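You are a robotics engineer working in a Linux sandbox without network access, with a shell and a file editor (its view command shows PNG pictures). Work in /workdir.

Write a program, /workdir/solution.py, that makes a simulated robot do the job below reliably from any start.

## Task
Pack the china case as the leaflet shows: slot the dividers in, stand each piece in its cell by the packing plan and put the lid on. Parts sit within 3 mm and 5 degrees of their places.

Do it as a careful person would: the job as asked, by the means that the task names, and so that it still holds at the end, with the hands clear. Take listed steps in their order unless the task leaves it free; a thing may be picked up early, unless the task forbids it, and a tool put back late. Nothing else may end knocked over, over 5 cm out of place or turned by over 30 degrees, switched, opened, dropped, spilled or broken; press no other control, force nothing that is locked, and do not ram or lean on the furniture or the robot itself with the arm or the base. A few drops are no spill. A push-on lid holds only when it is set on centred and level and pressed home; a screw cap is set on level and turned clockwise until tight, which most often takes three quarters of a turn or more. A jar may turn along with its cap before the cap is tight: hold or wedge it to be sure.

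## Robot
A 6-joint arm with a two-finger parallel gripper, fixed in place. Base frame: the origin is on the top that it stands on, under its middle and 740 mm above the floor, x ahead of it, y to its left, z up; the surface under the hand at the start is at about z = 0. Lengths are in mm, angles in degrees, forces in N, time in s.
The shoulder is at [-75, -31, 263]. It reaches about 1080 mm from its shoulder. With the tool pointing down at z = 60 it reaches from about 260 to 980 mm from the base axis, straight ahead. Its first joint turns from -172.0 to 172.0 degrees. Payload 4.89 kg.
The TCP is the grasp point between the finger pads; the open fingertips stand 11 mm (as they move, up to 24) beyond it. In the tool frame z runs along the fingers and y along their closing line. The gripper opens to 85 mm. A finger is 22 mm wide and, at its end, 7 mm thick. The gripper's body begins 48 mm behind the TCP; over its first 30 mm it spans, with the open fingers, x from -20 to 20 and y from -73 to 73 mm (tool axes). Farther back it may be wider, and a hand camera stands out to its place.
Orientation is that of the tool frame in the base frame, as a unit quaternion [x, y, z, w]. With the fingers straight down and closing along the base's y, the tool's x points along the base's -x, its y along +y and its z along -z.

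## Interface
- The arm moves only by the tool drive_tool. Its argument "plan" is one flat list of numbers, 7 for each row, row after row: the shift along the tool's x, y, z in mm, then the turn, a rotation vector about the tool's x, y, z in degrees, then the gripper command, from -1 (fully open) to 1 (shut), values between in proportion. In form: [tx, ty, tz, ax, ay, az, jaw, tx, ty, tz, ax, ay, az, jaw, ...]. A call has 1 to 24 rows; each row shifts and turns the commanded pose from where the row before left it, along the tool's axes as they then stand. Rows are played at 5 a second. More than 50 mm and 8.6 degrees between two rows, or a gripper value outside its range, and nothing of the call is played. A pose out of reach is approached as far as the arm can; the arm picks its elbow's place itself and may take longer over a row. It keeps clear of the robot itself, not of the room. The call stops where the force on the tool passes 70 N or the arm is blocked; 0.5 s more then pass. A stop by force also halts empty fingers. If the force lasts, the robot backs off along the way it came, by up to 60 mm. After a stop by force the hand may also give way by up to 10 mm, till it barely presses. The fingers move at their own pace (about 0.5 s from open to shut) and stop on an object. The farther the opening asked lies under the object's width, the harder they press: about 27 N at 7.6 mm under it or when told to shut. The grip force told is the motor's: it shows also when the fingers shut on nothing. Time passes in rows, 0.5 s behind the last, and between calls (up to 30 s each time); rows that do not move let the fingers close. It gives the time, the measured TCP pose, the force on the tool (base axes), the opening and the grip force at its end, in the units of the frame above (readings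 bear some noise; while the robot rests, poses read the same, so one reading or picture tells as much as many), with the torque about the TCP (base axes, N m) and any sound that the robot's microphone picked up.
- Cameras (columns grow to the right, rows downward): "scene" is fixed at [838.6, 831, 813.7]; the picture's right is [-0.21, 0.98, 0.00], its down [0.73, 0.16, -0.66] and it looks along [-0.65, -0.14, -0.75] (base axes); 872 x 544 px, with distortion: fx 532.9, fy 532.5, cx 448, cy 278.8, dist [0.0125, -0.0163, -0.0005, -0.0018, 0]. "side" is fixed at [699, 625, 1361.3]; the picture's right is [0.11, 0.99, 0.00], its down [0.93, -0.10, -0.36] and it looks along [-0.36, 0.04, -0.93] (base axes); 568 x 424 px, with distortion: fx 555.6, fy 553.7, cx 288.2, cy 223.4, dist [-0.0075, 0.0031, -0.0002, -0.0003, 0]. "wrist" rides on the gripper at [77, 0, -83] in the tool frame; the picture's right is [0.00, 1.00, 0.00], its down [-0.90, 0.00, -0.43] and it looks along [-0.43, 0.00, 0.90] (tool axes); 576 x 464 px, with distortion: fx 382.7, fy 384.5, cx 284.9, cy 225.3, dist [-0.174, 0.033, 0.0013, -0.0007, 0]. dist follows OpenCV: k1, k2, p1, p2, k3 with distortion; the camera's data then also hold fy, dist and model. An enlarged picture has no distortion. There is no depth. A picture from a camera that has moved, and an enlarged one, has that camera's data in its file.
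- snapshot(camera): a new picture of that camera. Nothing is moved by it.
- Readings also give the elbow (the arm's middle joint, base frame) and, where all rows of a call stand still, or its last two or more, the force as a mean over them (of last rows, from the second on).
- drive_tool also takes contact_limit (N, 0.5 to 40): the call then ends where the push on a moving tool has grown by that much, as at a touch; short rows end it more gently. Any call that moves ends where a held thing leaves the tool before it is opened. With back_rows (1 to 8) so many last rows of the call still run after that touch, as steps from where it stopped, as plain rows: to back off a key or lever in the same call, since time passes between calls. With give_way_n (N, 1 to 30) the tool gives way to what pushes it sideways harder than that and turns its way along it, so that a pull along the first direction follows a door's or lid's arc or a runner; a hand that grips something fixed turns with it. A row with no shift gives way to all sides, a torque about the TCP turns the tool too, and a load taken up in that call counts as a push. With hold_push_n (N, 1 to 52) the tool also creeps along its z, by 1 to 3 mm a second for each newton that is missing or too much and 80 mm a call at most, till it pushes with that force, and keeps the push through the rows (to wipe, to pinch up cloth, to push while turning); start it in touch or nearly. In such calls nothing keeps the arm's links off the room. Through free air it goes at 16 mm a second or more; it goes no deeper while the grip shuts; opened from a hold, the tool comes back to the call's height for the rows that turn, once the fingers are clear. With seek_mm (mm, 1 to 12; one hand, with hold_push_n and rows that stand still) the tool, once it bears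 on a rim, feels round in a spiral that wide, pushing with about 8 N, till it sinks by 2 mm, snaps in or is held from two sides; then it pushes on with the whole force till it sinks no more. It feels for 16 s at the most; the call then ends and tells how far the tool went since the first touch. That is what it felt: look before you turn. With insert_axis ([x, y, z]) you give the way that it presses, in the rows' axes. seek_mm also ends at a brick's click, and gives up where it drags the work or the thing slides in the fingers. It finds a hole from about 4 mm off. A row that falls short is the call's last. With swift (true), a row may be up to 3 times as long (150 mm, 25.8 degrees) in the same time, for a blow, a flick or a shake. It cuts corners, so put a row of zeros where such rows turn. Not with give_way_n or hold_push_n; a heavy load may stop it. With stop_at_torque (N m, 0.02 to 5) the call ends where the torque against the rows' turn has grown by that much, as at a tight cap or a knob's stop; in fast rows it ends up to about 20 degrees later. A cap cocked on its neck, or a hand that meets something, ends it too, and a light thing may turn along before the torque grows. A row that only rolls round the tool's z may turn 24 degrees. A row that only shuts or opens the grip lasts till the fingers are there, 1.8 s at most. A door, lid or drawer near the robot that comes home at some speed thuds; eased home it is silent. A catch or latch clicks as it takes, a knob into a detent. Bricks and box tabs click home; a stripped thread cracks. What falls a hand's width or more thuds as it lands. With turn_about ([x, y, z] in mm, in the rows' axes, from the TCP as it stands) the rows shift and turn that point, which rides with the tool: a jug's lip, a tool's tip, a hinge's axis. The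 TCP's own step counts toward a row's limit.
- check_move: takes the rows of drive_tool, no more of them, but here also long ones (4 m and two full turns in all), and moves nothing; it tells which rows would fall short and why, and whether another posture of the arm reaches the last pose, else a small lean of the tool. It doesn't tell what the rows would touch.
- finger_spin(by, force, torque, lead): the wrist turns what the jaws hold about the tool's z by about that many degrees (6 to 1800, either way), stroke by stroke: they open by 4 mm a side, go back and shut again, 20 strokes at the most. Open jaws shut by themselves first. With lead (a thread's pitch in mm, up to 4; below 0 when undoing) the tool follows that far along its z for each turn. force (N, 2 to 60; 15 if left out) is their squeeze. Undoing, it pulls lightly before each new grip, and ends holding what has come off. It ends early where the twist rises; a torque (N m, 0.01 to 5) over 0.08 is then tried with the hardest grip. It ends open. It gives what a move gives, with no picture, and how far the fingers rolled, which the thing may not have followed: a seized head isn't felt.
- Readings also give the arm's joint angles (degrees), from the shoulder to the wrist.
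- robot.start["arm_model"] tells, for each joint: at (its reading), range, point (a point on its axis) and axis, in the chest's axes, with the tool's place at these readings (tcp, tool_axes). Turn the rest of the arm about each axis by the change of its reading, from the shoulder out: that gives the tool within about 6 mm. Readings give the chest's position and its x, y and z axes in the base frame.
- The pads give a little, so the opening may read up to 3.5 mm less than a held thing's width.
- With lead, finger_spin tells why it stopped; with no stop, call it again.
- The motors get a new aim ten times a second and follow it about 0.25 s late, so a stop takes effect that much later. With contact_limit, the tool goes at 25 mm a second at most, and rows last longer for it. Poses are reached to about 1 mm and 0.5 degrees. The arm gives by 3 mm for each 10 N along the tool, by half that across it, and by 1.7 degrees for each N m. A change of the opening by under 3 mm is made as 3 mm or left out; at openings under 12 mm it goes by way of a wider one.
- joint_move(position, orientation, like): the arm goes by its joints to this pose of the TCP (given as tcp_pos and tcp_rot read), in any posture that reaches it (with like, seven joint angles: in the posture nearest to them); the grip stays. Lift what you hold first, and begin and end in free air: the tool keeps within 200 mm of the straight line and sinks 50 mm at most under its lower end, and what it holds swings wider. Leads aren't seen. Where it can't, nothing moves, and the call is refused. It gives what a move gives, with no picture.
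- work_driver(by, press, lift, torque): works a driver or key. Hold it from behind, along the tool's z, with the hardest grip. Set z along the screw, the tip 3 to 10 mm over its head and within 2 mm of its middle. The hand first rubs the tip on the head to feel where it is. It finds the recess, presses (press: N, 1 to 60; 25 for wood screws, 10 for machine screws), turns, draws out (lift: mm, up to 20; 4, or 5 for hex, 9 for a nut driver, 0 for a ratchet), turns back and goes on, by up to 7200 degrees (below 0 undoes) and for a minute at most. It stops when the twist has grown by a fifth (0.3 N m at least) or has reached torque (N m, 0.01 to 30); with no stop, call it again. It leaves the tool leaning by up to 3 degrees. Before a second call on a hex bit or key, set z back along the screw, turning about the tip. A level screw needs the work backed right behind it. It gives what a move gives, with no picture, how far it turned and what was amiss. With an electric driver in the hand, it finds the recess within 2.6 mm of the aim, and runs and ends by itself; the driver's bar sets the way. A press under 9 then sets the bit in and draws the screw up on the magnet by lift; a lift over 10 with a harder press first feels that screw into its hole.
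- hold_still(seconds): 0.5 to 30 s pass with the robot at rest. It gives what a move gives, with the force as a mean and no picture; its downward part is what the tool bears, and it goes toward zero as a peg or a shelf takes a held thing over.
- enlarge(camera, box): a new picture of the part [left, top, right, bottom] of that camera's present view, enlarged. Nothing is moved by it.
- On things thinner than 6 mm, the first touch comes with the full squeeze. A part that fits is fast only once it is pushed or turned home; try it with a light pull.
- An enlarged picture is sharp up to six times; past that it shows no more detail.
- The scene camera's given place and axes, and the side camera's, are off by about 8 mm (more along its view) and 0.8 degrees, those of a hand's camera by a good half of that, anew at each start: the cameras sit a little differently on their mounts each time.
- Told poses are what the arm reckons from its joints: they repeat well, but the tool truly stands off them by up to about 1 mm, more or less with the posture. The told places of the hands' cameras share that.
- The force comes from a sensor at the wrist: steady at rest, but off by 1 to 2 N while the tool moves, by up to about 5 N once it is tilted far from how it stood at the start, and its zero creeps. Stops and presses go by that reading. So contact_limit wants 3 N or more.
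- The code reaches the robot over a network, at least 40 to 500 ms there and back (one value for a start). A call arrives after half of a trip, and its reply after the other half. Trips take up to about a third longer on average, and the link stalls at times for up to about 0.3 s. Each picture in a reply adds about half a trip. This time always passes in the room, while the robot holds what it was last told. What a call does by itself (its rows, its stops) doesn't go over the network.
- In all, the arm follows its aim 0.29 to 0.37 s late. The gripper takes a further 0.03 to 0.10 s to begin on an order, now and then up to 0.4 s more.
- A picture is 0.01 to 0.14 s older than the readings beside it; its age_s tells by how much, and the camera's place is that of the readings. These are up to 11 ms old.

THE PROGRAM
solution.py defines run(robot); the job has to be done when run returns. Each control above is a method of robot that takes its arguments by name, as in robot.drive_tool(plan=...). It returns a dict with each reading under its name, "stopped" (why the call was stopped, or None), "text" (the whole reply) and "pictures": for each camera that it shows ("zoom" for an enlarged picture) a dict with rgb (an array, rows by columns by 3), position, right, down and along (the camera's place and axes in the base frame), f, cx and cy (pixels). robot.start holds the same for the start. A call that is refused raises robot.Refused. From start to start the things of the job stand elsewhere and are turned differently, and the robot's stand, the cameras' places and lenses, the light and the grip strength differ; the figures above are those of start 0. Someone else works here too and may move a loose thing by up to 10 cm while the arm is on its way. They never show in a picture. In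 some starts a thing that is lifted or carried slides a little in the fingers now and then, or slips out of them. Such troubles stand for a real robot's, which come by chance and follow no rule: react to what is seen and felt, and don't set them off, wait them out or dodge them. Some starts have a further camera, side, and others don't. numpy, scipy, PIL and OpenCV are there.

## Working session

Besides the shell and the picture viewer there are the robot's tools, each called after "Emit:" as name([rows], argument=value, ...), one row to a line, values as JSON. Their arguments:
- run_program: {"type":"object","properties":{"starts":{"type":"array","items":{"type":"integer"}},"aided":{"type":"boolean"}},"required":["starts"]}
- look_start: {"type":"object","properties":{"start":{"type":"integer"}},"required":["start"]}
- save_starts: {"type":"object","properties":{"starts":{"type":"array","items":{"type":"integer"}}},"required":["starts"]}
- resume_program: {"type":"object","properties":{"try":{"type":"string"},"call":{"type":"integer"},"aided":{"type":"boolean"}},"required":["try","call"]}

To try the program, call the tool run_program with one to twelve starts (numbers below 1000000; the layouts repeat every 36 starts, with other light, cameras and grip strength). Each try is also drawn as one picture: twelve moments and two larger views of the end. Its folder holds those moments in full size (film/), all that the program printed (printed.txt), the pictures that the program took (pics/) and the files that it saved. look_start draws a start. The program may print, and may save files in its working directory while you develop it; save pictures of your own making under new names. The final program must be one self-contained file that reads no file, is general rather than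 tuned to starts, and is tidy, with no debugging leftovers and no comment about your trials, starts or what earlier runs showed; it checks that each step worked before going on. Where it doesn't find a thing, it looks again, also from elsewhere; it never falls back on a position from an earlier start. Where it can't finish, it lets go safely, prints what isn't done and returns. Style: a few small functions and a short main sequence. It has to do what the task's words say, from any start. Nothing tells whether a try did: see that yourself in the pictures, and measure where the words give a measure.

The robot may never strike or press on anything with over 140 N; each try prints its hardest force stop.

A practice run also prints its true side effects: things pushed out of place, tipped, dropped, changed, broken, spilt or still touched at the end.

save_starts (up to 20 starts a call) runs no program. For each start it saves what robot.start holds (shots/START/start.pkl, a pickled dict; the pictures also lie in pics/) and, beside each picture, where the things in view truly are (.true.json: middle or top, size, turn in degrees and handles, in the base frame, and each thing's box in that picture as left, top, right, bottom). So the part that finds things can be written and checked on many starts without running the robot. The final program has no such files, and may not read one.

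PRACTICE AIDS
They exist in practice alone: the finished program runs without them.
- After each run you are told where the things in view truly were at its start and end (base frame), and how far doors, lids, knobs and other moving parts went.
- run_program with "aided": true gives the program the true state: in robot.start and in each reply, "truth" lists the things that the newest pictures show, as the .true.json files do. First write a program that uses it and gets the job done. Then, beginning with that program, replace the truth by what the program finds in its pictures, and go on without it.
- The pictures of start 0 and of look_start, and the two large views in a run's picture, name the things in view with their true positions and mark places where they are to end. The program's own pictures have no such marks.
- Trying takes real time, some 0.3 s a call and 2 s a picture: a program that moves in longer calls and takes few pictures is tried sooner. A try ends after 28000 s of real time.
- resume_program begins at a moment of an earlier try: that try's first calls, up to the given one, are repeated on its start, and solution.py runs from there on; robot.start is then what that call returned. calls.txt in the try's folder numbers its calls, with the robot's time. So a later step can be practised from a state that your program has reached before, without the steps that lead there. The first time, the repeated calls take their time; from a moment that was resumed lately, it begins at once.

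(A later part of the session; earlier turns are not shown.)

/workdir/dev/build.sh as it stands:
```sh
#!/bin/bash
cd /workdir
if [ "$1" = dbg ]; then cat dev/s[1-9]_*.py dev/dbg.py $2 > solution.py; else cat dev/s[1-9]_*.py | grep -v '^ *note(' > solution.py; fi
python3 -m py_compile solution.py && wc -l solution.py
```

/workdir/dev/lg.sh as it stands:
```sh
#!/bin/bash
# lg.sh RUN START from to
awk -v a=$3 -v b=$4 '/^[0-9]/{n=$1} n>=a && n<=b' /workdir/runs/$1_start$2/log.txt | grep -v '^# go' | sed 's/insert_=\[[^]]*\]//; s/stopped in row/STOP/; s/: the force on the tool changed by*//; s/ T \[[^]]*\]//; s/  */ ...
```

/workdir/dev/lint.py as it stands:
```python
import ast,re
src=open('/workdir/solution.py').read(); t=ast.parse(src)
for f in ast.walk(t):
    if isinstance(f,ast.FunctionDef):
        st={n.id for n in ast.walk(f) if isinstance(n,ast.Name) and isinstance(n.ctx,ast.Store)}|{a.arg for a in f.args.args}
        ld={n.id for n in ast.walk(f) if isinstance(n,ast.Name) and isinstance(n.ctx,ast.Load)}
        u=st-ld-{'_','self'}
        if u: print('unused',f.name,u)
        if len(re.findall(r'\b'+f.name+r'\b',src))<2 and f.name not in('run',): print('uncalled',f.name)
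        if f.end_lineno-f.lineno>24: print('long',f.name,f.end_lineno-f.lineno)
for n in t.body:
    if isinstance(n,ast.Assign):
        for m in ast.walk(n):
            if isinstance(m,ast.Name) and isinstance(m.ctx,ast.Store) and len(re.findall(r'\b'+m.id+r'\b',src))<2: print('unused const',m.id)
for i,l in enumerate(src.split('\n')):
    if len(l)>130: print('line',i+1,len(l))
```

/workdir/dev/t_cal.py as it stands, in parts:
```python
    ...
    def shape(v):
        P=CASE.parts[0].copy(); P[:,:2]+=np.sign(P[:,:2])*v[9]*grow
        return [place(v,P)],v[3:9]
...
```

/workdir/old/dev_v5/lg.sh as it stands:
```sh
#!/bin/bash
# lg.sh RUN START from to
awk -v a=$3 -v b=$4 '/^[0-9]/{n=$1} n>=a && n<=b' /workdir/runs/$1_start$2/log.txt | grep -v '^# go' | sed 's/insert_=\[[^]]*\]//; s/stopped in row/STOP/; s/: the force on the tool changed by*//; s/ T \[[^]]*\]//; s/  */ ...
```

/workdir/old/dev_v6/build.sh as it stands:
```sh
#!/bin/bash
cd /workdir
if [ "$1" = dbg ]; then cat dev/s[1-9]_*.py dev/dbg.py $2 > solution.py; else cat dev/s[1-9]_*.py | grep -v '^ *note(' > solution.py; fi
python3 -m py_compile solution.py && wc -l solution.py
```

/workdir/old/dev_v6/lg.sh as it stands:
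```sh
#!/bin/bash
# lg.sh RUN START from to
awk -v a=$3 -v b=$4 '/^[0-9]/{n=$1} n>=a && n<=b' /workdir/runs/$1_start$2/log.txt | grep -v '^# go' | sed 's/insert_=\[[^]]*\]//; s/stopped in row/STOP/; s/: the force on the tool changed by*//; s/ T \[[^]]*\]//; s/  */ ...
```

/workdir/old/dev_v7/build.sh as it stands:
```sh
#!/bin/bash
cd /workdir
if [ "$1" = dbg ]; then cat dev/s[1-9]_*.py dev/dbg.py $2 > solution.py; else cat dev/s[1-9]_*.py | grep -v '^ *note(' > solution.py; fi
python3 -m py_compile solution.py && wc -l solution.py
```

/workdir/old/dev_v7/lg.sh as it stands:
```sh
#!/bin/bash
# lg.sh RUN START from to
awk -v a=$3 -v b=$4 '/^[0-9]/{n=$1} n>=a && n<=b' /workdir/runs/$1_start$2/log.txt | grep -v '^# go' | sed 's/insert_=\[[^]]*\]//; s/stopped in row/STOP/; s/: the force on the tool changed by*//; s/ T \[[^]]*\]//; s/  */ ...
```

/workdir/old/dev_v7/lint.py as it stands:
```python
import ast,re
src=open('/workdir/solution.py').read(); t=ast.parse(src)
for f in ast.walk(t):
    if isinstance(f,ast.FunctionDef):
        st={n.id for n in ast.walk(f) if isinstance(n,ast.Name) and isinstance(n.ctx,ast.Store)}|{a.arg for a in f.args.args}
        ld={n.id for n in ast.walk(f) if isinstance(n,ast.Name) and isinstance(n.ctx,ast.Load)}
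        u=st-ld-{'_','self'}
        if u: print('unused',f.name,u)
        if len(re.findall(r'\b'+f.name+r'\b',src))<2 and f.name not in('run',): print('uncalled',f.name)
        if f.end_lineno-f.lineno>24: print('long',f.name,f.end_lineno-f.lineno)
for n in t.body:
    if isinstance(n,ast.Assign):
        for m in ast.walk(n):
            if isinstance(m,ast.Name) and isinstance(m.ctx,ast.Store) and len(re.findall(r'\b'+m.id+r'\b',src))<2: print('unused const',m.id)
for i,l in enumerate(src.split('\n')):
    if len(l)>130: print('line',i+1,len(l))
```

```bash
cd /workdir && grep -n "stopped" runs/045_start5019/log.txt | grep -v "changed b" | cut -c1-300; grep -n -i "70\b" runs/045_start5019/calls.txt | grep -i "stop\|force" | cut -c1-260 | head; dev/lg.sh 045 5019 495 565 200 | head -90
```

```text
484:510 t590 r1  [306.3 -84.8  91.3] h-48.9 F [0.0, 1.2, 0.1] T [-0.17, 0.0, 0.05] o 0.0 stopped in row 1: the force on the tool passed its | china case lid [ -4.8  -2.8 -58.3] yaw -0 tilt 0
495 t573 r1 [ 615. -241.2 220. ] h49.9 F [0.4, 1.0, -0.6] o 85.2 
498 t576 r10 [300.8 -83.1 219.6] h41.0 F [0.6, 0.7, -0.2] o 85.2 
499 pic wrist 
# pin lid [2. 2. 2.] [300.1 -83.1 131. ]
# approach [301. -85. 70.] [311. -10. 0.]
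501 t578 r1 [300.9 -83.2 219.8] h41.0 F [0.8, 0.6, -0.4] o 36.3 
503 t582 r14 [301. -84.7 170.4] h-48.7 F [-0.1, 0.9, 0.2] o 36.3 
504 t583 r2 [301.4 -84.3 120. ] h-49.4 F [0.3, 0.6, -0.6] o 36.3 
505 t584 r1 [301.5 -84.3 114.7] h-48.9 F [0.1, 0.4, 0.1] o 36.3 
506 t587 r9 contact=4 [301.4 -84.7 69.8] h-48.9 F [0.1, 0.2, -0.1] o 36.3 
507 t588 r1 [301.4 -84.6 69.7] h-48.9 F [0.3, 0.5, -0.1] o 15.9 | china case lid [ -1.4 -0.7 -36.7] yaw -0 tilt 0
# gripped lid
508 t589 r2 [301.6 -84.9 90.5] h-49.4 F [-0.7, 0.7, 3.2] o 14.4 | china case lid [ -1.7 -0.6 -57.5] yaw 0 tilt 0
# drawn [10. 0. 0.]
510 t590 r1 [306.3 -84.8 91.3] h-48.9 F [0.0, 1.2, 0.1] o 0.0 STOP 1: the force on the tool passed its | china case lid [ -4.8 -2.8 -58.3] yaw -0 tilt 0
# SETBACK the lid slipped out of the fingers
511 t591 r1 [306.6 -85.2 91.6] h-48.9 F [0.6, 0.2, 0.7] o 0.0 | china case lid [ -5.3 -2.8 -58.6] yaw -0 tilt 0
512 t592 r1 [306.6 -85.1 91.4] h-48.9 F [1.2, 0.3, 0.9] o 14.1 
513 t594 r4 [306.5 -84.8 169.8] h-48.9 F [0.2, 1.0, -0.5] o 14.1 
514 t596 r1 [306.5 -84.8 169.7] h-48.9 F [0.4, 1.2, -0.5] o 85.2 
517 t597 r4 [306.3 -84.8 279.6] h-49.0 F [0.2, 1.0, -0.6] o 85.2 
518 pic wrist 
519 t600 r1 [306.3 -85. 279.4] h-49.0 F [0.6, 1.0, -0.5] o 85.2 
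522 t603 r11 [ 616.2 -241.1 221.5] h-129.9 F [-0.1, 1.1, 0.0] o 85.2 
523 pic wrist 
# pin case [1.72 1.72 1.72] [ 615.6 -241.9 319.9]
# sits [ 0.6 -0.6] yellow 0.92 0.94
# sits [-0.9 -1. ] yellow 0.89 0.9
# sits [0.2 0.1] blue 0.87 0.93
# sits [ 0.4 -0.8] blue 0.89 0.99
# sits [-0.2 0.9] dark 0.95 0.97
# sits [-0.5 -0. ] white 0.9 1.0
# sits [-0.3 -0.1] red 0.9 0.88
# sits [-0.4 -0.1] red 0.89 0.95
524 t604 r1 [ 615.9 -241.1 221.5] h-129.9 F [-0.4, 1.4, -0.1] o 85.2 
527 t607 r10 [300.3 -82. 219.5] h-139.3 F [1.0, 1.1, 0.1] o 85.2 
528 pic wrist 
# pin lid [2. 2. 2.] [300.1 -83.7 130.6]
# approach [301. -85. 70.] [311. -10. 0.]
530 t609 r1 [300.8 -82.2 219.4] h-139.4 F [0.4, 1.2, 0.1] o 36.3 
532 t612 r14 [300.6 -85.4 170.6] h-49.4 F [1.0, 0.2, -0.1] o 36.3 
533 t614 r2 [301.7 -85.1 119.5] h-49.4 F [0.1, 0.7, -0.1] o 36.3 
534 t615 r1 [301.7 -85.1 115.2] h-49.4 F [1.1, 0.7, 0.5] o 36.3 
535 t617 r10 contact=4 [301.5 -84.9 69.8] h-49.4 F [0.4, 0.8, 0.2] o 36.3 
536 t619 r1 [301.5 -85. 69.6] h-49.4 F [0.6, 0.7, 0.2] o 15.9 | china case lid [ -1.1 0.3 -36.6] yaw 0 tilt 0
# gripped lid
537 t620 r2 [301.5 -85.2 90. ] h-49.4 F [0.6, 0.5, -2.9] o 15.9 | china case lid [ -1.9 -0.4 -36. ] yaw 0 tilt 1
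# drawn [10. 0. 0.]
539 t621 r1 [312.5 -85.5 89. ] h-49.4 F [0.2, 0.4, -2.0] o 15.9 | china case lid [ -2.1 -0.2 -36. ] yaw 0 tilt 0
540 t623 r5 [311.1 -85.4 170.4] h-49.4 F [0.7, 0.4, -2.7] o 15.9 | china case lid [ -1.8 0.1 -36.4] yaw 0 tilt 0
544 t626 r10 [ 600.1 -265.5 169.7] h-40.1 F [0.0, 1.0, -2.0] o 15.9 | china case lid [ -1.9 -1. -35.7] yaw 0 tilt 0
545 pic wrist | china case lid [ -1.9 -1. -35.7] yaw 0 tilt 0
# slid lid [ 0.2 -0. 0.9 0.3] 0.76 -10
547 t627 r1 [ 617.3 -243.1 169.6] h-40.1 F [0.4, 0.8, -1.9] o 15.9 | china case lid [ -2.5 -0.6 -35.6] yaw 0 tilt 0
548 t630 r8 contact=4 [ 616.8 -243.1 131.2] h-40.1 F [0.4, 0.6, -1.5] o 15.9 | china case lid [ -1.3 0.3 -36.2] yaw 0 tilt 0
549 t631 r2 [ 616.9 -243. 131.3] h-39.8 F [0.3, 0.8, -1.8] o 15.9 | china case lid [ -2.1 -0.4 -36.3] yaw -0 tilt 0
550 t632 r2 [ 616.9 -243.1 130.7] h-40.5 F [0.1, 0.8, -1.6] o 15.9 | china case lid [ -1.4 0.3 -35.7] yaw -1 tilt 0
551 t635 r12 contact=3 [ 616.7 -242.7 109.2] h-40.0 F [0.1, 0.3, -1.4] o 15.9 STOP 12 | china case lid [ -1.8 -0.6 -36.2] yaw 0 tilt 0
# seated 0.3
552 t636 r1 [ 616.7 -242.7 109.2] h-40.0 F [0.3, 0.4, 0.0] o 36.3 
553 t638 r4 [ 616.8 -242.8 169.7] h-40.0 F [0.3, 1.0, -0.5] o 36.3 
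554 t639 r1 [ 616.8 -243. 169.7] h-40.1 F [0.2, 1.2, -0.3] o 0.0 
557 t640 r2 [ 615.2 -241.2 175. ] h-40.0 F [0.3, 0.6, -1.0] o 0.0 
558 t643 r8 contact=8 [ 615.6 -242.9 136.1] h-40.0 F [0.7, 0.9, -0.1] o 0.0 | china case lid [ -1. 0.3 -63.1] yaw -0 tilt 0
559 t646 r11 contact=10 [ 616.1 -241.4 129. ] h-40.2 F [-2.4, -0.7, 7.8] o 0.0 | china case lid [ -0.5 -1.2 -56. ] yaw 0 tilt 0
560 t647 r3 [ 615.4 -240.9 167.5] h-40.2 F [0.6, 0.9, -0.7] o 0.0 
# pressed -1.0
561 t648 r1 [ 615.4 -240.9 167.5] h-40.2 F [0.3, 0.7, -1.0] o 14.1 
562 t650 r1 [ 615.3 -240.9 169.5] h-40.2 F [0.4, 1.1, -0.9] o 14.1 
563 t651 r1 [ 615.3 -240.9 169.4] h-40.2 F [0.3, 0.7, -1.1] o 85.2 
564 t653 r5 [ 615. -241.5 330.3] h-40.2 F [0.2, 0.7, -0.4] o 85.2 
# cpu 24
565 pic scene 
# final [('china case', [616.0, -242.0, 25.0], -40.0, 0), ('long divider', [616.0, -242.0, 29.0], -40.0, 0), ('short divider', [573.0, -205.0, 29.0], 50.0, 0), ('short divider', [658.0, -278.0, 29.0],
```

```bash
cd /workdir && dev/build.sh && python3 dev/lint.py; grep -n "note(\|print(\|open(\|pickle\|truth\|import " solution.py; python3 -m py_compile solution.py && python3 -m pyflakes solution.py 2>/dev/null; awk 'length>130' solution.py | wc -l; mkdir -p old/dev_v9c && cp dev/s[1-6]_*.py old/dev_v9c/ && cp solution.py old/solution_v9c_clean.py; grep -n "#" solution.py | grep -v "^.*# ----" | cut -c1-170
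```

```text
1418 solution.py
long fit 29
long rack_again 25
6:from collections import namedtuple
7:from itertools import chain
9:import cv2
10:import numpy as np
11:from scipy import ndimage
12:from scipy.optimize import least_squares, linear_sum_assignment
13:from scipy.spatial import cKDTree
14:from scipy.spatial.transform import Rotation
1416:            print(f'Stopped, as {setback}. Not done: {", ".join(name for name, *_ in STEPS[done:])}.')
0
73:# parts: convex point sets whose outlines show, the uppermost first.
74:# probes: (colour, weight, points, heights); a probe counts where the colour shows at all its heights.
75:# edge: the colour step from outside to inside of the outline. bulk: points that the hand keeps off.
76:# slack: how far its pose may be fitted.
89:ROWS = (-35, 35, 0)  # the rack's grooves
118:          *((card, np.vstack([card.parts[0], card.parts[0] * [1.3, 2.5, 0]])) for card in (PLAN, LEAFLET)))  # with their shade
120:# What the hand carries, with its x along the hand's heading. The pads close at pinch on width.
121:# slack: how far the outline in the fingers may be fitted (x, y, z, pitch).
122:# end: a point on the end that shows a lengthwise slide. bottom: points that keep off the things below.
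127:    pinch = 83 - length / 2  # its rear end is then just behind the camera; it sags a little about the pads
145:# circles: those that show whole from above. ink: its colour on the plan, against the paper's.
154:CONTENTS = ('yellow', 'yellow', 'blue', 'blue', 'dark', 'white', 'red', 'red')  # in the leaflet's order
158:SLOPE = 3.5  # of a piece's axis when it lies on its side
202:        brown=(warm & (a > .27 + .39 * b) | (b > .25) & (a > .05 + .72 * b)) & ~red,  # glossy, it turns pink
324:    guess, slack = np.append(guess, 0.), np.append(slack, .05)  # the last value: edges seem shifted by the blur
377:    lens = (view.frame()[0] - end) @ axes  # from behind, the outline ends at the lower corner
400:    return values * [1, 0, 1, 1], met[0]  # the fingers keep it in their middle
561:ABOVE_ALL, TRAVEL = 330, 170  # heights of the TCP
562:STRETCH, ROLL = 806, 176  # the most for the arm and for its last joint
563:PAD, TIP = 12, 24  # beyond the TCP: where the pads take hold, and the shut fingers' ends
566:# The fingers point down; the camera faces along heading; tilt swings the fingers that way, lean to its left.
781:        self.loose, self.racked = [], []  # the pieces that stand about; the dividers in the rack
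782:        self.fitted, self.packed = set(), set()  # the dividers and lid that are in place; the cells that are filled
783:        self.held = None  # the item in the fingers and the stance at which it was taken
784:        self.setbacks, self.blocked = 0, []  # in the present step; the stances short of which the hand met something
788:        self.left_at = self.middle  # where the hand last let go
880:                if other.name in self.poses and not (other is RACK and thing.edge is YELLOWER):  # a divider shows on it
929:            if thing is CASE and CASE.name in self.poses:  # the label stays on its side
940:        if len(pose) > 3:  # it takes a second view to tell whether it is propped up, and how
943:            pose[3:] = (pose[3:] - (2, 0, 0)) * beyond_doubt  # blurred, it seems a little nearer than it is
1005:    if arm.reading['stopped'] or (arm.reading['ft_force'] - unloaded) @ side > 3.5:  # the fingers reach out as they shut
1007:    least = item.width - 12 if item.pinch[2] < TIP else 0  # shut, the fingers would reach into what it lies on
1036:    aside = PITCH / 2 * (-1) ** bench.setbacks  # no slot is in line with the item, and a new try has a new background
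1109:RIGHTING = ((0, -50), (0, -43), (180, 35), (0, -58), (180, 24))  # turn and tilt of grips that can stand a piece up
1121:    bench.blocked.append(seat)  # unless it works
1389:        except (Setback, ValueError, cv2.error) as error:  # the latter two: a picture that nothing can be fitted to
```

Emit:
run_program(starts=[7201,7204,7207,7210,7213,7216,7219,7222,7225,7228,7231,7234], aided=false)

```text
start 7201: the program ran to its end; ended at 636 s after 517 calls; force stops 0; side effects: none; picture: runs/046_start7201/film.png
truly, at the start (base frame, mm): china case middle [542.0, -221.0, 25.0], turned -48.0 degrees; long divider middle [542.0, 48.0, 26.0], turned -50.0 degrees; short divider middle [441.0, 60.0, 26.0], turned -50.0 degrees; short divider middle [535.0, -52.0, 26.0], turned -50.0 degrees; short divider middle [515.0, 26.0, 26.0], turned -50.0 degrees; egg cup middle [663.0, -111.0, 31.0], turned -85.0 degrees; egg cup middle [642.0, -519.0, 31.0], turned -30.0 degrees; egg cup middle [766.0, -291.0, 31.0], turned 85.0 degrees; egg cup middle [752.0, -150.0, 31.0], turned -65.0 degrees; cordial cup middle [479.0, -379.0, 32.0], turned -37.0 degrees; cordial cup middle [913.0, -406.0, 32.0], turned -143.0 degrees; salt shaker middle [750.0, -460.0, 33.0], turned 139.0 degrees; pepper shaker middle [445.0, -469.0, 33.0], turned -177.0 degrees; china case lid middle [284.0, -14.0, 33.0], turned -41.0 degrees; divider rack middle [515.0, 26.0, 9.0], turned -50.0 degrees; leaflet middle [645.0, 199.0, 133.0], turned -49.0 degrees
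truly, at the end (base frame, mm): china case middle [542.0, -221.0, 25.0], turned -48.0 degrees; long divider middle [542.0, -221.0, 29.0], turned 132.0 degrees; short divider middle [504.0, -180.0, 29.0], turned -138.0 degrees; short divider middle [579.0, -263.0, 29.0], turned -138.0 degrees; short divider middle [542.0, -221.0, 29.0], turned -138.0 degrees; egg cup middle [506.0, -139.0, 39.0], turned -130.0 degrees; egg cup middle [619.0, -265.0, 39.0], turned 15.0 degrees; egg cup middle [502.0, -218.0, 39.0], turned 40.0 degrees; egg cup middle [581.0, -224.0, 39.0], turned -21.0 degrees; cordial cup middle [539.0, -261.0, 40.0], turned -82.0 degrees; cordial cup middle [466.0, -177.0, 40.0], turned -129.0 degrees; salt shaker middle [576.0, -301.0, 41.0], turned 94.0 degrees; pepper shaker middle [544.0, -182.0, 41.0], turned 138.0 degrees; china case lid middle [541.0, -221.0, 73.0], turned -48.0 degrees; divider rack middle [516.0, 27.0, 9.0], turned -50.0 degrees

start 7204: the program ran to its end; ended at 799 s after 594 calls; force stops 0; side effects: none; picture: runs/046_start7204/film.png
truly, at the start (base frame, mm): china case middle [390.0, -418.0, 25.0], turned 3.0 degrees; long divider middle [508.0, -150.0, 26.0], turned -83.0 degrees; short divider middle [430.0, -86.0, 26.0], turned -83.0 degrees; short divider middle [447.0, -231.0, 26.0], turned -83.0 degrees; short divider middle [473.0, -154.0, 26.0], turned -83.0 degrees; egg cup middle [328.0, -787.0, 31.0], turned -23.0 degrees; egg cup middle [246.0, -895.0, 31.0], turned -26.0 degrees; egg cup middle [200.0, -493.0, 31.0], turned 171.0 degrees; egg cup middle [221.0, -755.0, 31.0], turned -16.0 degrees; cordial cup middle [180.0, -597.0, 32.0], turned 111.0 degrees; cordial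 cup middle [85.0, -439.0, 32.0], turned 77.0 degrees; salt shaker middle [548.0, -567.0, 33.0], turned -85.0 degrees; pepper shaker middle [278.0, -603.0, 33.0], turned 153.0 degrees; china case lid middle [311.0, -147.0, 33.0], turned -95.0 degrees
truly, at the end (base frame, mm): china case middle [390.0, -419.0, 25.0], turned 3.0 degrees; long divider middle [390.0, -419.0, 29.0], turned 3.0 degrees; short divider middle [334.0, -422.0, 29.0], turned 93.0 degrees; short divider middle [445.0, -416.0, 29.0], turned -87.0 degrees; short divider middle [390.0, -419.0, 29.0], turned 93.0 degrees; egg cup middle [471.0, -387.0, 39.0], turned -60.0 degrees; egg cup middle [305.0, -396.0, 39.0], turned -60.0 degrees; egg cup middle [415.0, -388.0, 39.0], turned 136.0 degrees; egg cup middle [363.0, -449.0, 39.0], turned -52.0 degrees; cordial cup middle [419.0, -444.0, 40.0], turned 50.0 degrees; cordial cup middle [306.0, -450.0, 40.0], turned 33.0 degrees; salt shaker middle [475.0, -443.0, 41.0], turned -130.0 degrees; pepper shaker middle [360.0, -392.0, 41.0], turned 119.0 degrees; china case lid middle [390.0, -419.0, 73.0], turned -177.0 degrees; leaflet middle [663.0, -271.0, 133.0], turned -90.0 degrees; divider rack middle [474.0, -154.0, 9.0], turned -83.0 degrees

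start 7207: the program ran to its end; ended at 731 s after 558 calls; force stops 0; side effects: none; picture: runs/046_start7207/film.png
truly, at the start (base frame, mm): china case middle [578.0, -140.0, 25.0], turned -45.0 degrees; long divider middle [484.0, 157.0, 26.0], turned -40.0 degrees; short divider middle [383.0, 151.0, 26.0], turned -40.0 degrees; short divider middle [494.0, 56.0, 26.0], turned -40.0 degrees; short divider middle [461.0, 130.0, 26.0], turned -40.0 degrees; egg cup middle [470.0, -215.0, 31.0], turned 22.0 degrees; egg cup middle [647.0, -357.0, 31.0], turned 4.0 degrees; egg cup middle [858.0, -399.0, 31.0], turned -29.0 degrees; egg cup middle [723.0, -131.0, 31.0], turned -33.0 degrees; cordial cup middle [789.0, -261.0, 32.0], turned -15.0 degrees; cordial cup middle [820.0, -136.0, 32.0], turned -175.0 degrees; salt shaker middle [907.0, -243.0, 33.0], turned 135.0 degrees; pepper shaker middle [911.0, -347.0, 33.0], turned 18.0 degrees; china case lid middle [308.0, -17.0, 33.0], turned -66.0 degrees
truly, at the end (base frame, mm): china case middle [578.0, -141.0, 25.0], turned -45.0 degrees; long divider middle [578.0, -140.0, 29.0], turned 135.0 degrees; short divider middle [539.0, -101.0, 29.0], turned 45.0 degrees; short divider middle [618.0, -181.0, 29.0], turned 45.0 degrees; short divider middle [579.0, -140.0, 29.0], turned 45.0 degrees; egg cup middle [656.0, -181.0, 39.0], turned -23.0 degrees; egg cup middle [539.0, -62.0, 39.0], turned 49.0 degrees; egg cup middle [539.0, -142.0, 39.0], turned -73.0 degrees; egg cup middle [619.0, -142.0, 39.0], turned 11.0 degrees; cordial cup middle [498.0, -100.0, 40.0], turned 30.0 degrees; cordial cup middle [577.0, -180.0, 40.0], turned -130.0 degrees; salt shaker middle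 [617.0, -222.0, 41.0], turned -180.0 degrees; pepper shaker middle [578.0, -101.0, 41.0], turned 12.0 degrees; china case lid middle [577.0, -141.0, 73.0], turned -45.0 degrees; packing plan middle [900.0, -12.0, 113.0], turned -45.0 degrees; divider rack middle [461.0, 130.0, 9.0], turned -40.0 degrees

start 7210: the program ran to its end; ended at 674 s after 530 calls; force stops 0; side effects: none; picture: runs/046_start7210/film.png
truly, at the start (base frame, mm): china case middle [593.0, -168.0, 25.0], turned -41.0 degrees; long divider middle [484.0, 165.0, 26.0], turned -46.0 degrees; short divider middle [383.0, 169.0, 26.0], turned -46.0 degrees; short divider middle [484.0, 64.0, 26.0], turned -46.0 degrees; short divider middle [459.0, 141.0, 26.0], turned -46.0 degrees; egg cup middle [962.0, -295.0, 31.0], turned 172.0 degrees; egg cup middle [911.0, -444.0, 31.0], turned -41.0 degrees; egg cup middle [819.0, -513.0, 31.0], turned -107.0 degrees; egg cup middle [1054.0, -324.0, 31.0], turned -172.0 degrees; cordial cup middle [685.0, -402.0, 32.0], turned -52.0 degrees; cordial cup middle [598.0, -353.0, 32.0], turned 67.0 degrees; salt shaker middle [851.0, -317.0, 33.0], turned 164.0 degrees; pepper shaker middle [428.0, -193.0, 33.0], turned 110.0 degrees; china case lid middle [349.0, -24.0, 33.0], turned -37.0 degrees; divider rack middle [459.0, 141.0, 9.0], turned -46.0 degrees; leaflet middle [737.0, 176.0, 133.0], turned -42.0 degrees
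truly, at the end (base frame, mm): china case middle [592.0, -167.0, 25.0], turned -41.0 degrees; long divider middle [592.0, -167.0, 29.0], turned 139.0 degrees; short divider middle [549.0, -131.0, 29.0], turned -131.0 degrees; short divider middle [635.0, -204.0, 29.0], turned -131.0 degrees; short divider middle [592.0, -167.0, 29.0], turned -131.0 degrees; egg cup middle [548.0, -92.0, 39.0], turned 147.0 degrees; egg cup middle [675.0, -201.0, 39.0], turned -56.0 degrees; egg cup middle [631.0, -164.0, 39.0], turned -92.0 degrees; egg cup middle [553.0, -171.0, 39.0], turned -157.0 degrees; cordial cup middle [595.0, -206.0, 40.0], turned -7.0 degrees; cordial cup middle [511.0, -134.0, 40.0], turned 23.0 degrees; salt shaker middle [638.0, -243.0, 41.0], turned 119.0 degrees; pepper shaker middle [589.0, -128.0, 41.0], turned 155.0 degrees; china case lid middle [591.0, -167.0, 73.0], turned -41.0 degrees; leaflet middle [737.0, 176.0, 133.0], turned -42.0 degrees

start 7213: the program ran to its end; ended at 670 s after 564 calls; force stops 0; side effects: none; picture: runs/046_start7213/film.png
truly, at the start (base frame, mm): china case middle [581.0, -175.0, 25.0], turned -112.0 degrees; long divider middle [483.0, 164.0, 26.0], turned -36.0 degrees; short divider middle [383.0, 150.0, 26.0], turned -36.0 degrees; short divider middle [502.0, 64.0, 26.0], turned -36.0 degrees; short divider middle [463.0, 135.0, 26.0], turned -36.0 degrees; egg cup middle [866.0, -131.0, 31.0], turned 147.0 degrees; egg cup middle [955.0, -337.0, 31.0], turned 139.0 degrees; egg cup middle [863.0, -568.0, 31.0], turned -161.0 degrees; egg cup middle [747.0, -256.0, 31.0], turned -19.0 degrees; cordial cup middle [710.0, -596.0, 32.0], turned -56.0 degrees; cordial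 cup middle [882.0, -306.0, 32.0], turned -28.0 degrees; salt shaker middle [752.0, -383.0, 33.0], turned -141.0 degrees; pepper shaker middle [836.0, -216.0, 33.0], turned 79.0 degrees; china case lid middle [331.0, -47.0, 33.0], turned -56.0 degrees
truly, at the end (base frame, mm): china case middle [582.0, -175.0, 25.0], turned -112.0 degrees; long divider middle [582.0, -176.0, 29.0], turned -112.0 degrees; short divider middle [603.0, -124.0, 29.0], turned 158.0 degrees; short divider middle [561.0, -227.0, 29.0], turned 158.0 degrees; short divider middle [582.0, -175.0, 29.0], turned 158.0 degrees; egg cup middle [577.0, -264.0, 39.0], turned 103.0 degrees; egg cup middle [639.0, -108.0, 39.0], turned 132.0 degrees; egg cup middle [566.0, -139.0, 39.0], turned 163.0 degrees; egg cup middle [597.0, -211.0, 39.0], turned 25.0 degrees; cordial cup middle [587.0, -87.0, 40.0], turned -12.0 degrees; cordial cup middle [545.0, -191.0, 40.0], turned -72.0 degrees; salt shaker middle [524.0, -243.0, 41.0], turned -96.0 degrees; pepper shaker middle [618.0, -160.0, 41.0], turned 123.0 degrees; china case lid middle [582.0, -175.0, 73.0], turned -112.0 degrees

start 7216: the program ran to its end; ended at 532 s after 551 calls; force stops 0; side effects: none; picture: runs/046_start7216/film.png
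truly, at the start (base frame, mm): china case middle [585.0, -261.0, 25.0], turned -179.0 degrees; long divider middle [854.0, -426.0, 26.0], turned 155.0 degrees; short divider middle [950.0, -393.0, 26.0], turned 155.0 degrees; short divider middle [817.0, -332.0, 26.0], turned 155.0 degrees; short divider middle [869.0, -394.0, 26.0], turned 155.0 degrees; egg cup middle [652.0, -142.0, 31.0], turned 159.0 degrees; egg cup middle [323.0, -311.0, 31.0], turned -99.0 degrees; egg cup middle [188.0, -274.0, 31.0], turned -117.0 degrees; egg cup middle [447.0, -454.0, 31.0], turned 136.0 degrees; cordial cup middle [478.0, -100.0, 32.0], turned -175.0 degrees; cordial cup middle [250.0, -17.0, 32.0], turned -59.0 degrees; salt shaker middle [251.0, -397.0, 33.0], turned 39.0 degrees; pepper shaker middle [137.0, -370.0, 33.0], turned 164.0 degrees; china case lid middle [901.0, -99.0, 33.0], turned 176.0 degrees; packing plan middle [284.0, -598.0, 113.0], turned 172.0 degrees
truly, at the end (base frame, mm): china case middle [585.0, -261.0, 25.0], turned -179.0 degrees; long divider middle [642.0, -231.0, 38.0], turned 179.0 degrees; short divider middle [950.0, -393.0, 26.0], turned 155.0 degrees; short divider middle [817.0, -332.0, 26.0], turned 155.0 degrees; short divider middle [869.0, -394.0, 26.0], turned 155.0 degrees; egg cup middle [652.0, -142.0, 31.0], turned 159.0 degrees; egg cup middle [323.0, -311.0, 31.0], turned -99.0 degrees; egg cup middle [188.0, -274.0, 31.0], turned -117.0 degrees; egg cup middle [447.0, -454.0, 31.0], turned 136.0 degrees; cordial cup middle [478.0, -100.0, 32.0], turned -175.0 degrees; cordial cup middle [250.0, -17.0, 32.0], turned -59.0 degrees; salt shaker middle [251.0, -397.0, 33.0], turned 39.0 degrees; pepper shaker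 middle [137.0, -370.0, 33.0], turned 164.0 degrees; china case lid middle [901.0, -99.0, 33.0], turned 176.0 degrees; packing plan middle [284.0, -598.0, 113.0], turned 172.0 degrees
Stopped, as the fallen long divider is not to be seen. Not done: long divider, short divider, short divider, short divider, yellow egg cup, yellow egg cup, blue egg cup, blue egg cup, pepper shaker, salt shaker, cordial cup, cordial cup, lid.

start 7219: the program ran to its end; ended at 694 s after 543 calls; force stops 0; side effects: none; picture: runs/046_start7219/film.png
truly, at the start (base frame, mm): china case middle [647.0, -148.0, 25.0], turned -55.0 degrees; long divider middle [458.0, 149.0, 26.0], turned -52.0 degrees; short divider middle [357.0, 163.0, 26.0], turned -52.0 degrees; short divider middle [447.0, 48.0, 26.0], turned -52.0 degrees; short divider middle [430.0, 127.0, 26.0], turned -52.0 degrees; egg cup middle [690.0, 15.0, 31.0], turned 52.0 degrees; egg cup middle [830.0, -493.0, 31.0], turned -141.0 degrees; egg cup middle [872.0, -143.0, 31.0], turned -109.0 degrees; egg cup middle [705.0, -444.0, 31.0], turned 153.0 degrees; cordial cup middle [928.0, -233.0, 32.0], turned 110.0 degrees; cordial cup middle [554.0, -379.0, 32.0], turned -158.0 degrees; salt shaker middle [851.0, -366.0, 33.0], turned 169.0 degrees; pepper shaker middle [920.0, -325.0, 33.0], turned 66.0 degrees; china case lid middle [291.0, -37.0, 33.0], turned -63.0 degrees
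truly, at the end (base frame, mm): china case middle [647.0, -148.0, 25.0], turned -54.0 degrees; long divider middle [648.0, -148.0, 29.0], turned -54.0 degrees; short divider middle [615.0, -103.0, 29.0], turned 36.0 degrees; short divider middle [648.0, -148.0, 29.0], turned 36.0 degrees; short divider middle [681.0, -194.0, 29.0], turned 36.0 degrees; egg cup middle [621.0, -64.0, 39.0], turned 96.0 degrees; egg cup middle [719.0, -201.0, 39.0], turned -136.0 degrees; egg cup middle [685.0, -155.0, 39.0], turned -153.0 degrees; egg cup middle [608.0, -143.0, 39.0], turned -162.0 degrees; cordial cup middle [641.0, -187.0, 40.0], turned 154.0 degrees; cordial cup middle [575.0, -97.0, 40.0], turned -113.0 degrees; salt shaker middle [673.0, -233.0, 41.0], turned 124.0 degrees; pepper shaker middle [654.0, -110.0, 41.0], turned 52.0 degrees; china case lid middle [647.0, -149.0, 73.0], turned -55.0 degrees; leaflet middle [754.0, 173.0, 133.0], turned -45.0 degrees

start 7222: the program ran to its end; ended at 693 s after 518 calls; force stops 0; side effects: none; picture: runs/046_start7222/film.png
truly, at the start (base frame, mm): china case middle [691.0, 165.0, 25.0], turned -46.0 degrees; long divider middle [929.0, 245.0, 26.0], turned -148.0 degrees; short divider middle [955.0, 343.0, 26.0], turned -148.0 degrees; short divider middle [830.0, 267.0, 26.0], turned -148.0 degrees; short divider middle [911.0, 275.0, 26.0], turned -148.0 degrees; egg cup middle [420.0, 38.0, 31.0], turned -50.0 degrees; egg cup middle [423.0, -299.0, 31.0], turned -105.0 degrees; egg cup middle [229.0, -64.0, 31.0], turned -80.0 degrees; egg cup middle [330.0, 68.0, 31.0], turned 75.0 degrees; cordial cup middle [499.0, -59.0, 32.0], turned -91.0 degrees; cordial cup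 middle [552.0, 112.0, 32.0], turned 47.0 degrees; salt shaker middle [272.0, -158.0, 33.0], turned -37.0 degrees; pepper shaker middle [589.0, 24.0, 33.0], turned -45.0 degrees; china case lid middle [768.0, 462.0, 33.0], turned -161.0 degrees; packing plan middle [647.0, -137.0, 113.0], turned -141.0 degrees; leaflet middle [987.0, 62.0, 133.0], turned -135.0 degrees
truly, at the end (base frame, mm): china case middle [692.0, 166.0, 25.0], turned -46.0 degrees; long divider middle [692.0, 166.0, 29.0], turned 134.0 degrees; short divider middle [730.0, 125.0, 29.0], turned -136.0 degrees; short divider middle [653.0, 206.0, 29.0], turned -136.0 degrees; short divider middle [692.0, 166.0, 29.0], turned -136.0 degrees; egg cup middle [770.0, 125.0, 39.0], turned -95.0 degrees; egg cup middle [653.0, 245.0, 39.0], turned -150.0 degrees; egg cup middle [731.0, 165.0, 39.0], turned -96.0 degrees; egg cup middle [652.0, 166.0, 39.0], turned 121.0 degrees; cordial cup middle [691.0, 127.0, 40.0], turned -137.0 degrees; cordial cup middle [613.0, 206.0, 40.0], turned 2.0 degrees; salt shaker middle [730.0, 86.0, 41.0], turned -41.0 degrees; pepper shaker middle [693.0, 205.0, 41.0], turned -90.0 degrees; china case lid middle [692.0, 166.0, 73.0], turned 134.0 degrees; packing plan middle [647.0, -137.0, 113.0], turned -141.0 degrees; leaflet middle [987.0, 62.0, 133.0], turned -135.0 degrees

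start 7225: the program ran to its end; ended at 753 s after 545 calls; force stops 0; side effects: none; picture: runs/046_start7225/film.png
truly, at the start (base frame, mm): china case middle [617.0, -220.0, 25.0], turned -45.0 degrees; long divider middle [484.0, 96.0, 26.0], turned -44.0 degrees; short divider middle [383.0, 95.0, 26.0], turned -44.0 degrees; short divider middle [489.0, -5.0, 26.0], turned -44.0 degrees; short divider middle [460.0, 70.0, 26.0], turned -44.0 degrees; egg cup middle [867.0, -324.0, 31.0], turned 91.0 degrees; egg cup middle [564.0, -547.0, 31.0], turned -166.0 degrees; egg cup middle [695.0, -597.0, 31.0], turned -112.0 degrees; egg cup middle [534.0, -472.0, 31.0], turned 14.0 degrees; cordial cup middle [741.0, -453.0, 32.0], turned -88.0 degrees; cordial cup middle [540.0, -354.0, 32.0], turned 1.0 degrees; salt shaker middle [930.0, -573.0, 33.0], turned -45.0 degrees; pepper shaker middle [1010.0, -379.0, 33.0], turned -92.0 degrees; china case lid middle [347.0, -84.0, 33.0], turned -51.0 degrees; leaflet middle [698.0, 100.0, 133.0], turned -50.0 degrees
truly, at the end (base frame, mm): china case middle [617.0, -220.0, 25.0], turned -45.0 degrees; long divider middle [617.0, -220.0, 29.0], turned 135.0 degrees; short divider middle [577.0, -180.0, 29.0], turned 45.0 degrees; short divider middle [656.0, -259.0, 29.0], turned 44.0 degrees; short divider middle [617.0, -219.0, 29.0], turned 45.0 degrees; egg cup middle [695.0, -259.0, 39.0], turned 135.0 degrees; egg cup middle [578.0, -140.0, 39.0], turned -121.0 degrees; egg cup middle [576.0, -218.0, 39.0], turned -152.0 degrees; egg cup middle [655.0, -220.0, 39.0], turned 58.0 degrees; cordial cup middle [537.0, -179.0, 40.0], turned -43.0 degrees; cordial cup middle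 [616.0, -259.0, 40.0], turned 46.0 degrees; salt shaker middle [655.0, -299.0, 41.0], turned -30.0 degrees; pepper shaker middle [616.0, -180.0, 41.0], turned -88.0 degrees; china case lid middle [617.0, -221.0, 73.0], turned -45.0 degrees; leaflet middle [698.0, 100.0, 133.0], turned -50.0 degrees

start 7228: the program ran to its end; ended at 736 s after 656 calls; force stops 0; side effects: none; picture: runs/046_start7228/film.png
truly, at the start (base frame, mm): china case middle [539.0, -290.0, 25.0], turned -46.0 degrees; long divider middle [458.0, 40.0, 26.0], turned -55.0 degrees; short divider middle [359.0, 61.0, 26.0], turned -55.0 degrees; short divider middle [441.0, -60.0, 26.0], turned -55.0 degrees; short divider middle [429.0, 20.0, 26.0], turned -55.0 degrees; egg cup middle [684.0, -205.0, 31.0], turned -4.0 degrees; egg cup middle [932.0, -488.0, 31.0], turned 66.0 degrees; egg cup middle [719.0, -273.0, 31.0], turned -145.0 degrees; egg cup middle [789.0, -614.0, 31.0], turned 74.0 degrees; cordial cup middle [675.0, -533.0, 32.0], turned 124.0 degrees; cordial cup middle [549.0, -535.0, 32.0], turned 28.0 degrees; salt shaker middle [730.0, -402.0, 33.0], turned 13.0 degrees; pepper shaker middle [617.0, -624.0, 33.0], turned 96.0 degrees; china case lid middle [256.0, -172.0, 33.0], turned -70.0 degrees; leaflet middle [682.0, 87.0, 133.0], turned -41.0 degrees; divider rack middle [429.0, 20.0, 9.0], turned -55.0 degrees
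truly, at the end (base frame, mm): china case middle [539.0, -292.0, 25.0], turned -46.0 degrees; long divider middle [540.0, -292.0, 29.0], turned 134.0 degrees; short divider middle [501.0, -252.0, 29.0], turned -136.0 degrees; short divider middle [578.0, -332.0, 29.0], turned -136.0 degrees; short divider middle [540.0, -292.0, 29.0], turned -136.0 degrees; egg cup middle [618.0, -333.0, 39.0], turned -49.0 degrees; egg cup middle [501.0, -212.0, 39.0], turned 37.0 degrees; egg cup middle [580.0, -292.0, 39.0], turned 171.0 degrees; egg cup middle [499.0, -292.0, 39.0], turned 66.0 degrees; cordial cup middle [539.0, -331.0, 40.0], turned 168.0 degrees; cordial cup middle [460.0, -250.0, 40.0], turned 74.0 degrees; salt shaker middle [579.0, -372.0, 41.0], turned 61.0 degrees; pepper shaker middle [541.0, -253.0, 41.0], turned 141.0 degrees; china case lid middle [540.0, -292.0, 73.0], turned -46.0 degrees

start 7231: the program ran to its end; ended at 801 s after 700 calls; force stops 0; side effects: none; picture: runs/046_start7231/film.png
truly, at the start (base frame, mm): china case middle [648.0, -285.0, 25.0], turned -47.0 degrees; long divider middle [542.0, 57.0, 26.0], turned -68.0 degrees; short divider middle [450.0, 99.0, 26.0], turned -68.0 degrees; short divider middle [504.0, -37.0, 26.0], turned -68.0 degrees; short divider middle [509.0, 44.0, 26.0], turned -68.0 degrees; egg cup middle [874.0, -451.0, 31.0], turned 166.0 degrees; egg cup middle [964.0, -437.0, 31.0], turned 147.0 degrees; egg cup middle [490.0, -528.0, 31.0], turned -140.0 degrees; egg cup middle [884.0, -307.0, 31.0], turned -137.0 degrees; cordial cup middle [830.0, -221.0, 32.0], turned -18.0 degrees; cordial cup middle [844.0, -367.0, 32.0], turned 2.0 degrees; salt shaker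 middle [736.0, -118.0, 33.0], turned 107.0 degrees; pepper shaker middle [745.0, -451.0, 33.0], turned 168.0 degrees; china case lid middle [340.0, -176.0, 33.0], turned -24.0 degrees
truly, at the end (base frame, mm): china case middle [648.0, -286.0, 25.0], turned -47.0 degrees; long divider middle [649.0, -285.0, 29.0], turned -47.0 degrees; short divider middle [611.0, -244.0, 29.0], turned -137.0 degrees; short divider middle [649.0, -286.0, 29.0], turned -137.0 degrees; short divider middle [687.0, -327.0, 29.0], turned -137.0 degrees; egg cup middle [725.0, -329.0, 39.0], turned 151.0 degrees; egg cup middle [612.0, -206.0, 39.0], turned 114.0 degrees; egg cup middle [688.0, -287.0, 39.0], turned -95.0 degrees; egg cup middle [608.0, -284.0, 39.0], turned 178.0 degrees; cordial cup middle [647.0, -325.0, 40.0], turned -65.0 degrees; cordial cup middle [571.0, -243.0, 40.0], turned -42.0 degrees; salt shaker middle [684.0, -366.0, 41.0], turned 61.0 degrees; pepper shaker middle [650.0, -246.0, 41.0], turned 120.0 degrees; china case lid middle [649.0, -286.0, 73.0], turned 133.0 degrees

start 7234: the program ran to its end; ended at 725 s after 536 calls; force stops 0; side effects: none; picture: runs/046_start7234/film.png
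truly, at the start (base frame, mm): china case middle [534.0, -223.0, 25.0], turned -171.0 degrees; long divider middle [464.0, 104.0, 26.0], turned -44.0 degrees; short divider middle [363.0, 103.0, 26.0], turned -44.0 degrees; short divider middle [469.0, 3.0, 26.0], turned -44.0 degrees; short divider middle [440.0, 79.0, 26.0], turned -44.0 degrees; egg cup middle [778.0, -187.0, 31.0], turned 117.0 degrees; egg cup middle [636.0, -592.0, 31.0], turned -5.0 degrees; egg cup middle [887.0, -420.0, 31.0], turned 23.0 degrees; egg cup middle [953.0, -324.0, 31.0], turned 36.0 degrees; cordial cup middle [731.0, -355.0, 32.0], turned 62.0 degrees; cordial cup middle [580.0, -530.0, 32.0], turned -84.0 degrees; salt shaker middle [606.0, -393.0, 33.0], turned -65.0 degrees; pepper shaker middle [877.0, -296.0, 33.0], turned 41.0 degrees; china case lid middle [288.0, -73.0, 33.0], turned -44.0 degrees; leaflet middle [674.0, 145.0, 133.0], turned -48.0 degrees; divider rack middle [440.0, 79.0, 9.0], turned -44.0 degrees
truly, at the end (base frame, mm): china case middle [534.0, -223.0, 25.0], turned -171.0 degrees; long divider middle [534.0, -223.0, 29.0], turned 9.0 degrees; short divider middle [589.0, -214.0, 29.0], turned -81.0 degrees; short divider middle [478.0, -232.0, 29.0], turned -81.0 degrees; short divider middle [534.0, -223.0, 29.0], turned -81.0 degrees; egg cup middle [455.0, -263.0, 39.0], turned 71.0 degrees; egg cup middle [620.0, -236.0, 39.0], turned -50.0 degrees; egg cup middle [510.0, -254.0, 39.0], turned -27.0 degrees; egg cup middle [556.0, -190.0, 39.0], turned -19.0 degrees; cordial cup middle [501.0, -199.0, 40.0], turned 18.0 degrees; cordial cup middle [611.0, -181.0, 40.0], turned -129.0 degrees; salt shaker middle [446.0, -208.0,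 41.0], turned -110.0 degrees; pepper shaker middle [565.0, -245.0, 41.0], turned -4.0 degrees; china case lid middle [533.0, -222.0, 73.0], turned 9.0 degrees
```

View /workdir/runs/046_start7216/film.png

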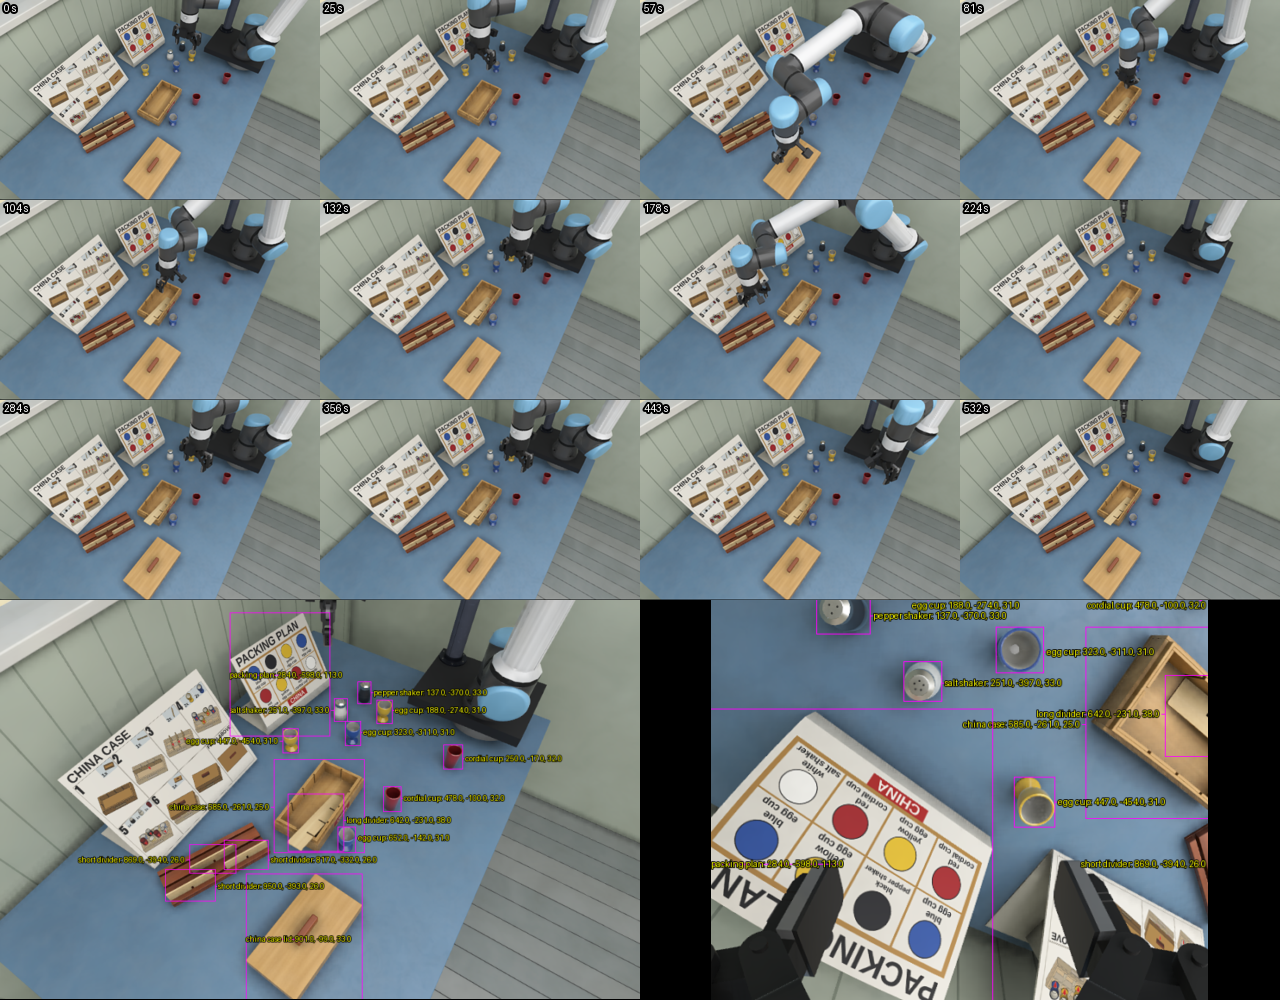

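```bash
cd /workdir; sed -n 60,110p runs/046_start7216/calls.txt | cut -c1-210; ls runs/046_start7216/pics | grep png | sed -n 15,32p
```

```text
60 60.6 s drive_tool
61 60.7 s enlarge
62 61.8 s drive_tool
63 61.9 s check_move
64 62.0 s check_move
65 64.5 s drive_tool
66 64.7 s enlarge
67 65.0 s check_move
68 66.4 s drive_tool
69 66.6 s check_move
70 69.2 s drive_tool
71 70.3 s drive_tool
72 71.3 s drive_tool
73 73.8 s drive_tool
74 75.0 s drive_tool
75 77.2 s drive_tool
76 77.2 s check_move
77 77.3 s check_move
78 77.4 s check_move
79 79.9 s drive_tool
80 81.0 s drive_tool
81 82.1 s drive_tool
82 83.1 s drive_tool
83 84.5 s drive_tool
84 84.5 s check_move
85 84.6 s check_move
86 86.2 s drive_tool
87 86.2 s enlarge
88 88.2 s drive_tool
89 88.3 s check_move
90 88.4 s check_move
91 91.8 s drive_tool
92 91.8 s enlarge
93 93.0 s drive_tool
94 93.0 s check_move
95 93.1 s check_move
96 95.8 s drive_tool
97 95.8 s enlarge
98 97.0 s drive_tool
99 97.1 s check_move
100 97.1 s check_move
101 99.5 s drive_tool
102 99.5 s enlarge
103 100.7 s drive_tool
104 100.8 s check_move
105 100.8 s check_move
106 103.8 s drive_tool
107 103.9 s enlarge
108 105.1 s check_move
109 105.2 s check_move
110 106.8 s drive_tool
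052_zoom.png
056_zoom.png
062_zoom.png
063_zoom.png
069_zoom.png
075_zoom.png
100_zoom.png
106_zoom.png
111_zoom.png
117_zoom.png
123_zoom.png
127_zoom.png
128_zoom.png
129_zoom.png
145_zoom.png
149_zoom.png
152_zoom.png
156_zoom.png
```

```bash
cd /workdir && cat > dev/slips.py <<'E'
import glob,re,numpy as np,collections
runs=['012','013','015','023','024','025','026','029','030','031','034','037','038','040','043','044','045']
N=0; ev=[]
for r in runs:
  for d in sorted(glob.glob(f'/workdir/runs/{r}_*')):
    try: T=open(d+'/log.txt').read().split('\n')
    except Exception: continue
    N+=1; case=None; item=None; g=None; last=None
    for l in T:
        m=re.match(r'# (pin case|calibrate) .*?\[\s*([-\d.]+)\s+([-\d.]+)\s+([-\d.]+)\s*\]\s*$',l)
        if l.startswith('# pin case'):
            case=np.array(re.findall(r'\[([^\]]*)\]',l)[-1].split(),float)
        m=re.match(r'(\d+) t(\d+) r\d+ .*?\[\s*([-\d.]+)\s+([-\d.]+)\s+([-\d.]+)\s*\] h',l)
        if m: last=np.array(m.groups()[1:],float)
        if l.startswith('# gripped'): item=l[10:]; g=last
        if 'left the tool' in l and g is not None and case is not None:
            ev.append((r,d.split('start')[-1],item,int(last[0]-g[0]),int(np.hypot(*(last[1:3]-g[1:3]))),int(last[3]),int(np.hypot(*(last[1:3]-case[:2])))))
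print(N,'tries',len(ev),'losses')
print(collections.Counter(e[2] for e in ev))
print('at the pick-up spot',sum(e[4]<15 for e in ev),'| elsewhere:')
for e in ev:
    if e[4]>=15: print(e)
E
python3 dev/slips.py; python3 - <<'E'
import cv2,numpy as np
ims=[cv2.imread(f'/workdir/runs/046_start7216/pics/{n:03d}_zoom.png') for n in (100,106,123)]
ims=[cv2.resize(i,(640,int(640*i.shape[0]/i.shape[1]))) for i in ims]
cv2.imwrite('/workdir/v/a.png',np.hstack(ims))
E
```

```text
169 tries 52 losses
Counter({'short divider': 17, 'blue egg cup': 9, 'salt shaker': 6, 'yellow egg cup': 6, 'pepper shaker': 5, 'long divider': 4, 'lid': 4, 'cordial cup': 1})
at the pick-up spot 47 | elsewhere:
('015', '11', 'long divider', 4, 21, 169, 201)
('024', '17', 'salt shaker', 4, 176, 168, 206)
('025', '42', 'lid', 8, 170, 169, 171)
('026', '1009', 'yellow egg cup', 4, 204, 169, 35)
('037', '4039', 'blue egg cup', 6, 219, 169, 32)
```

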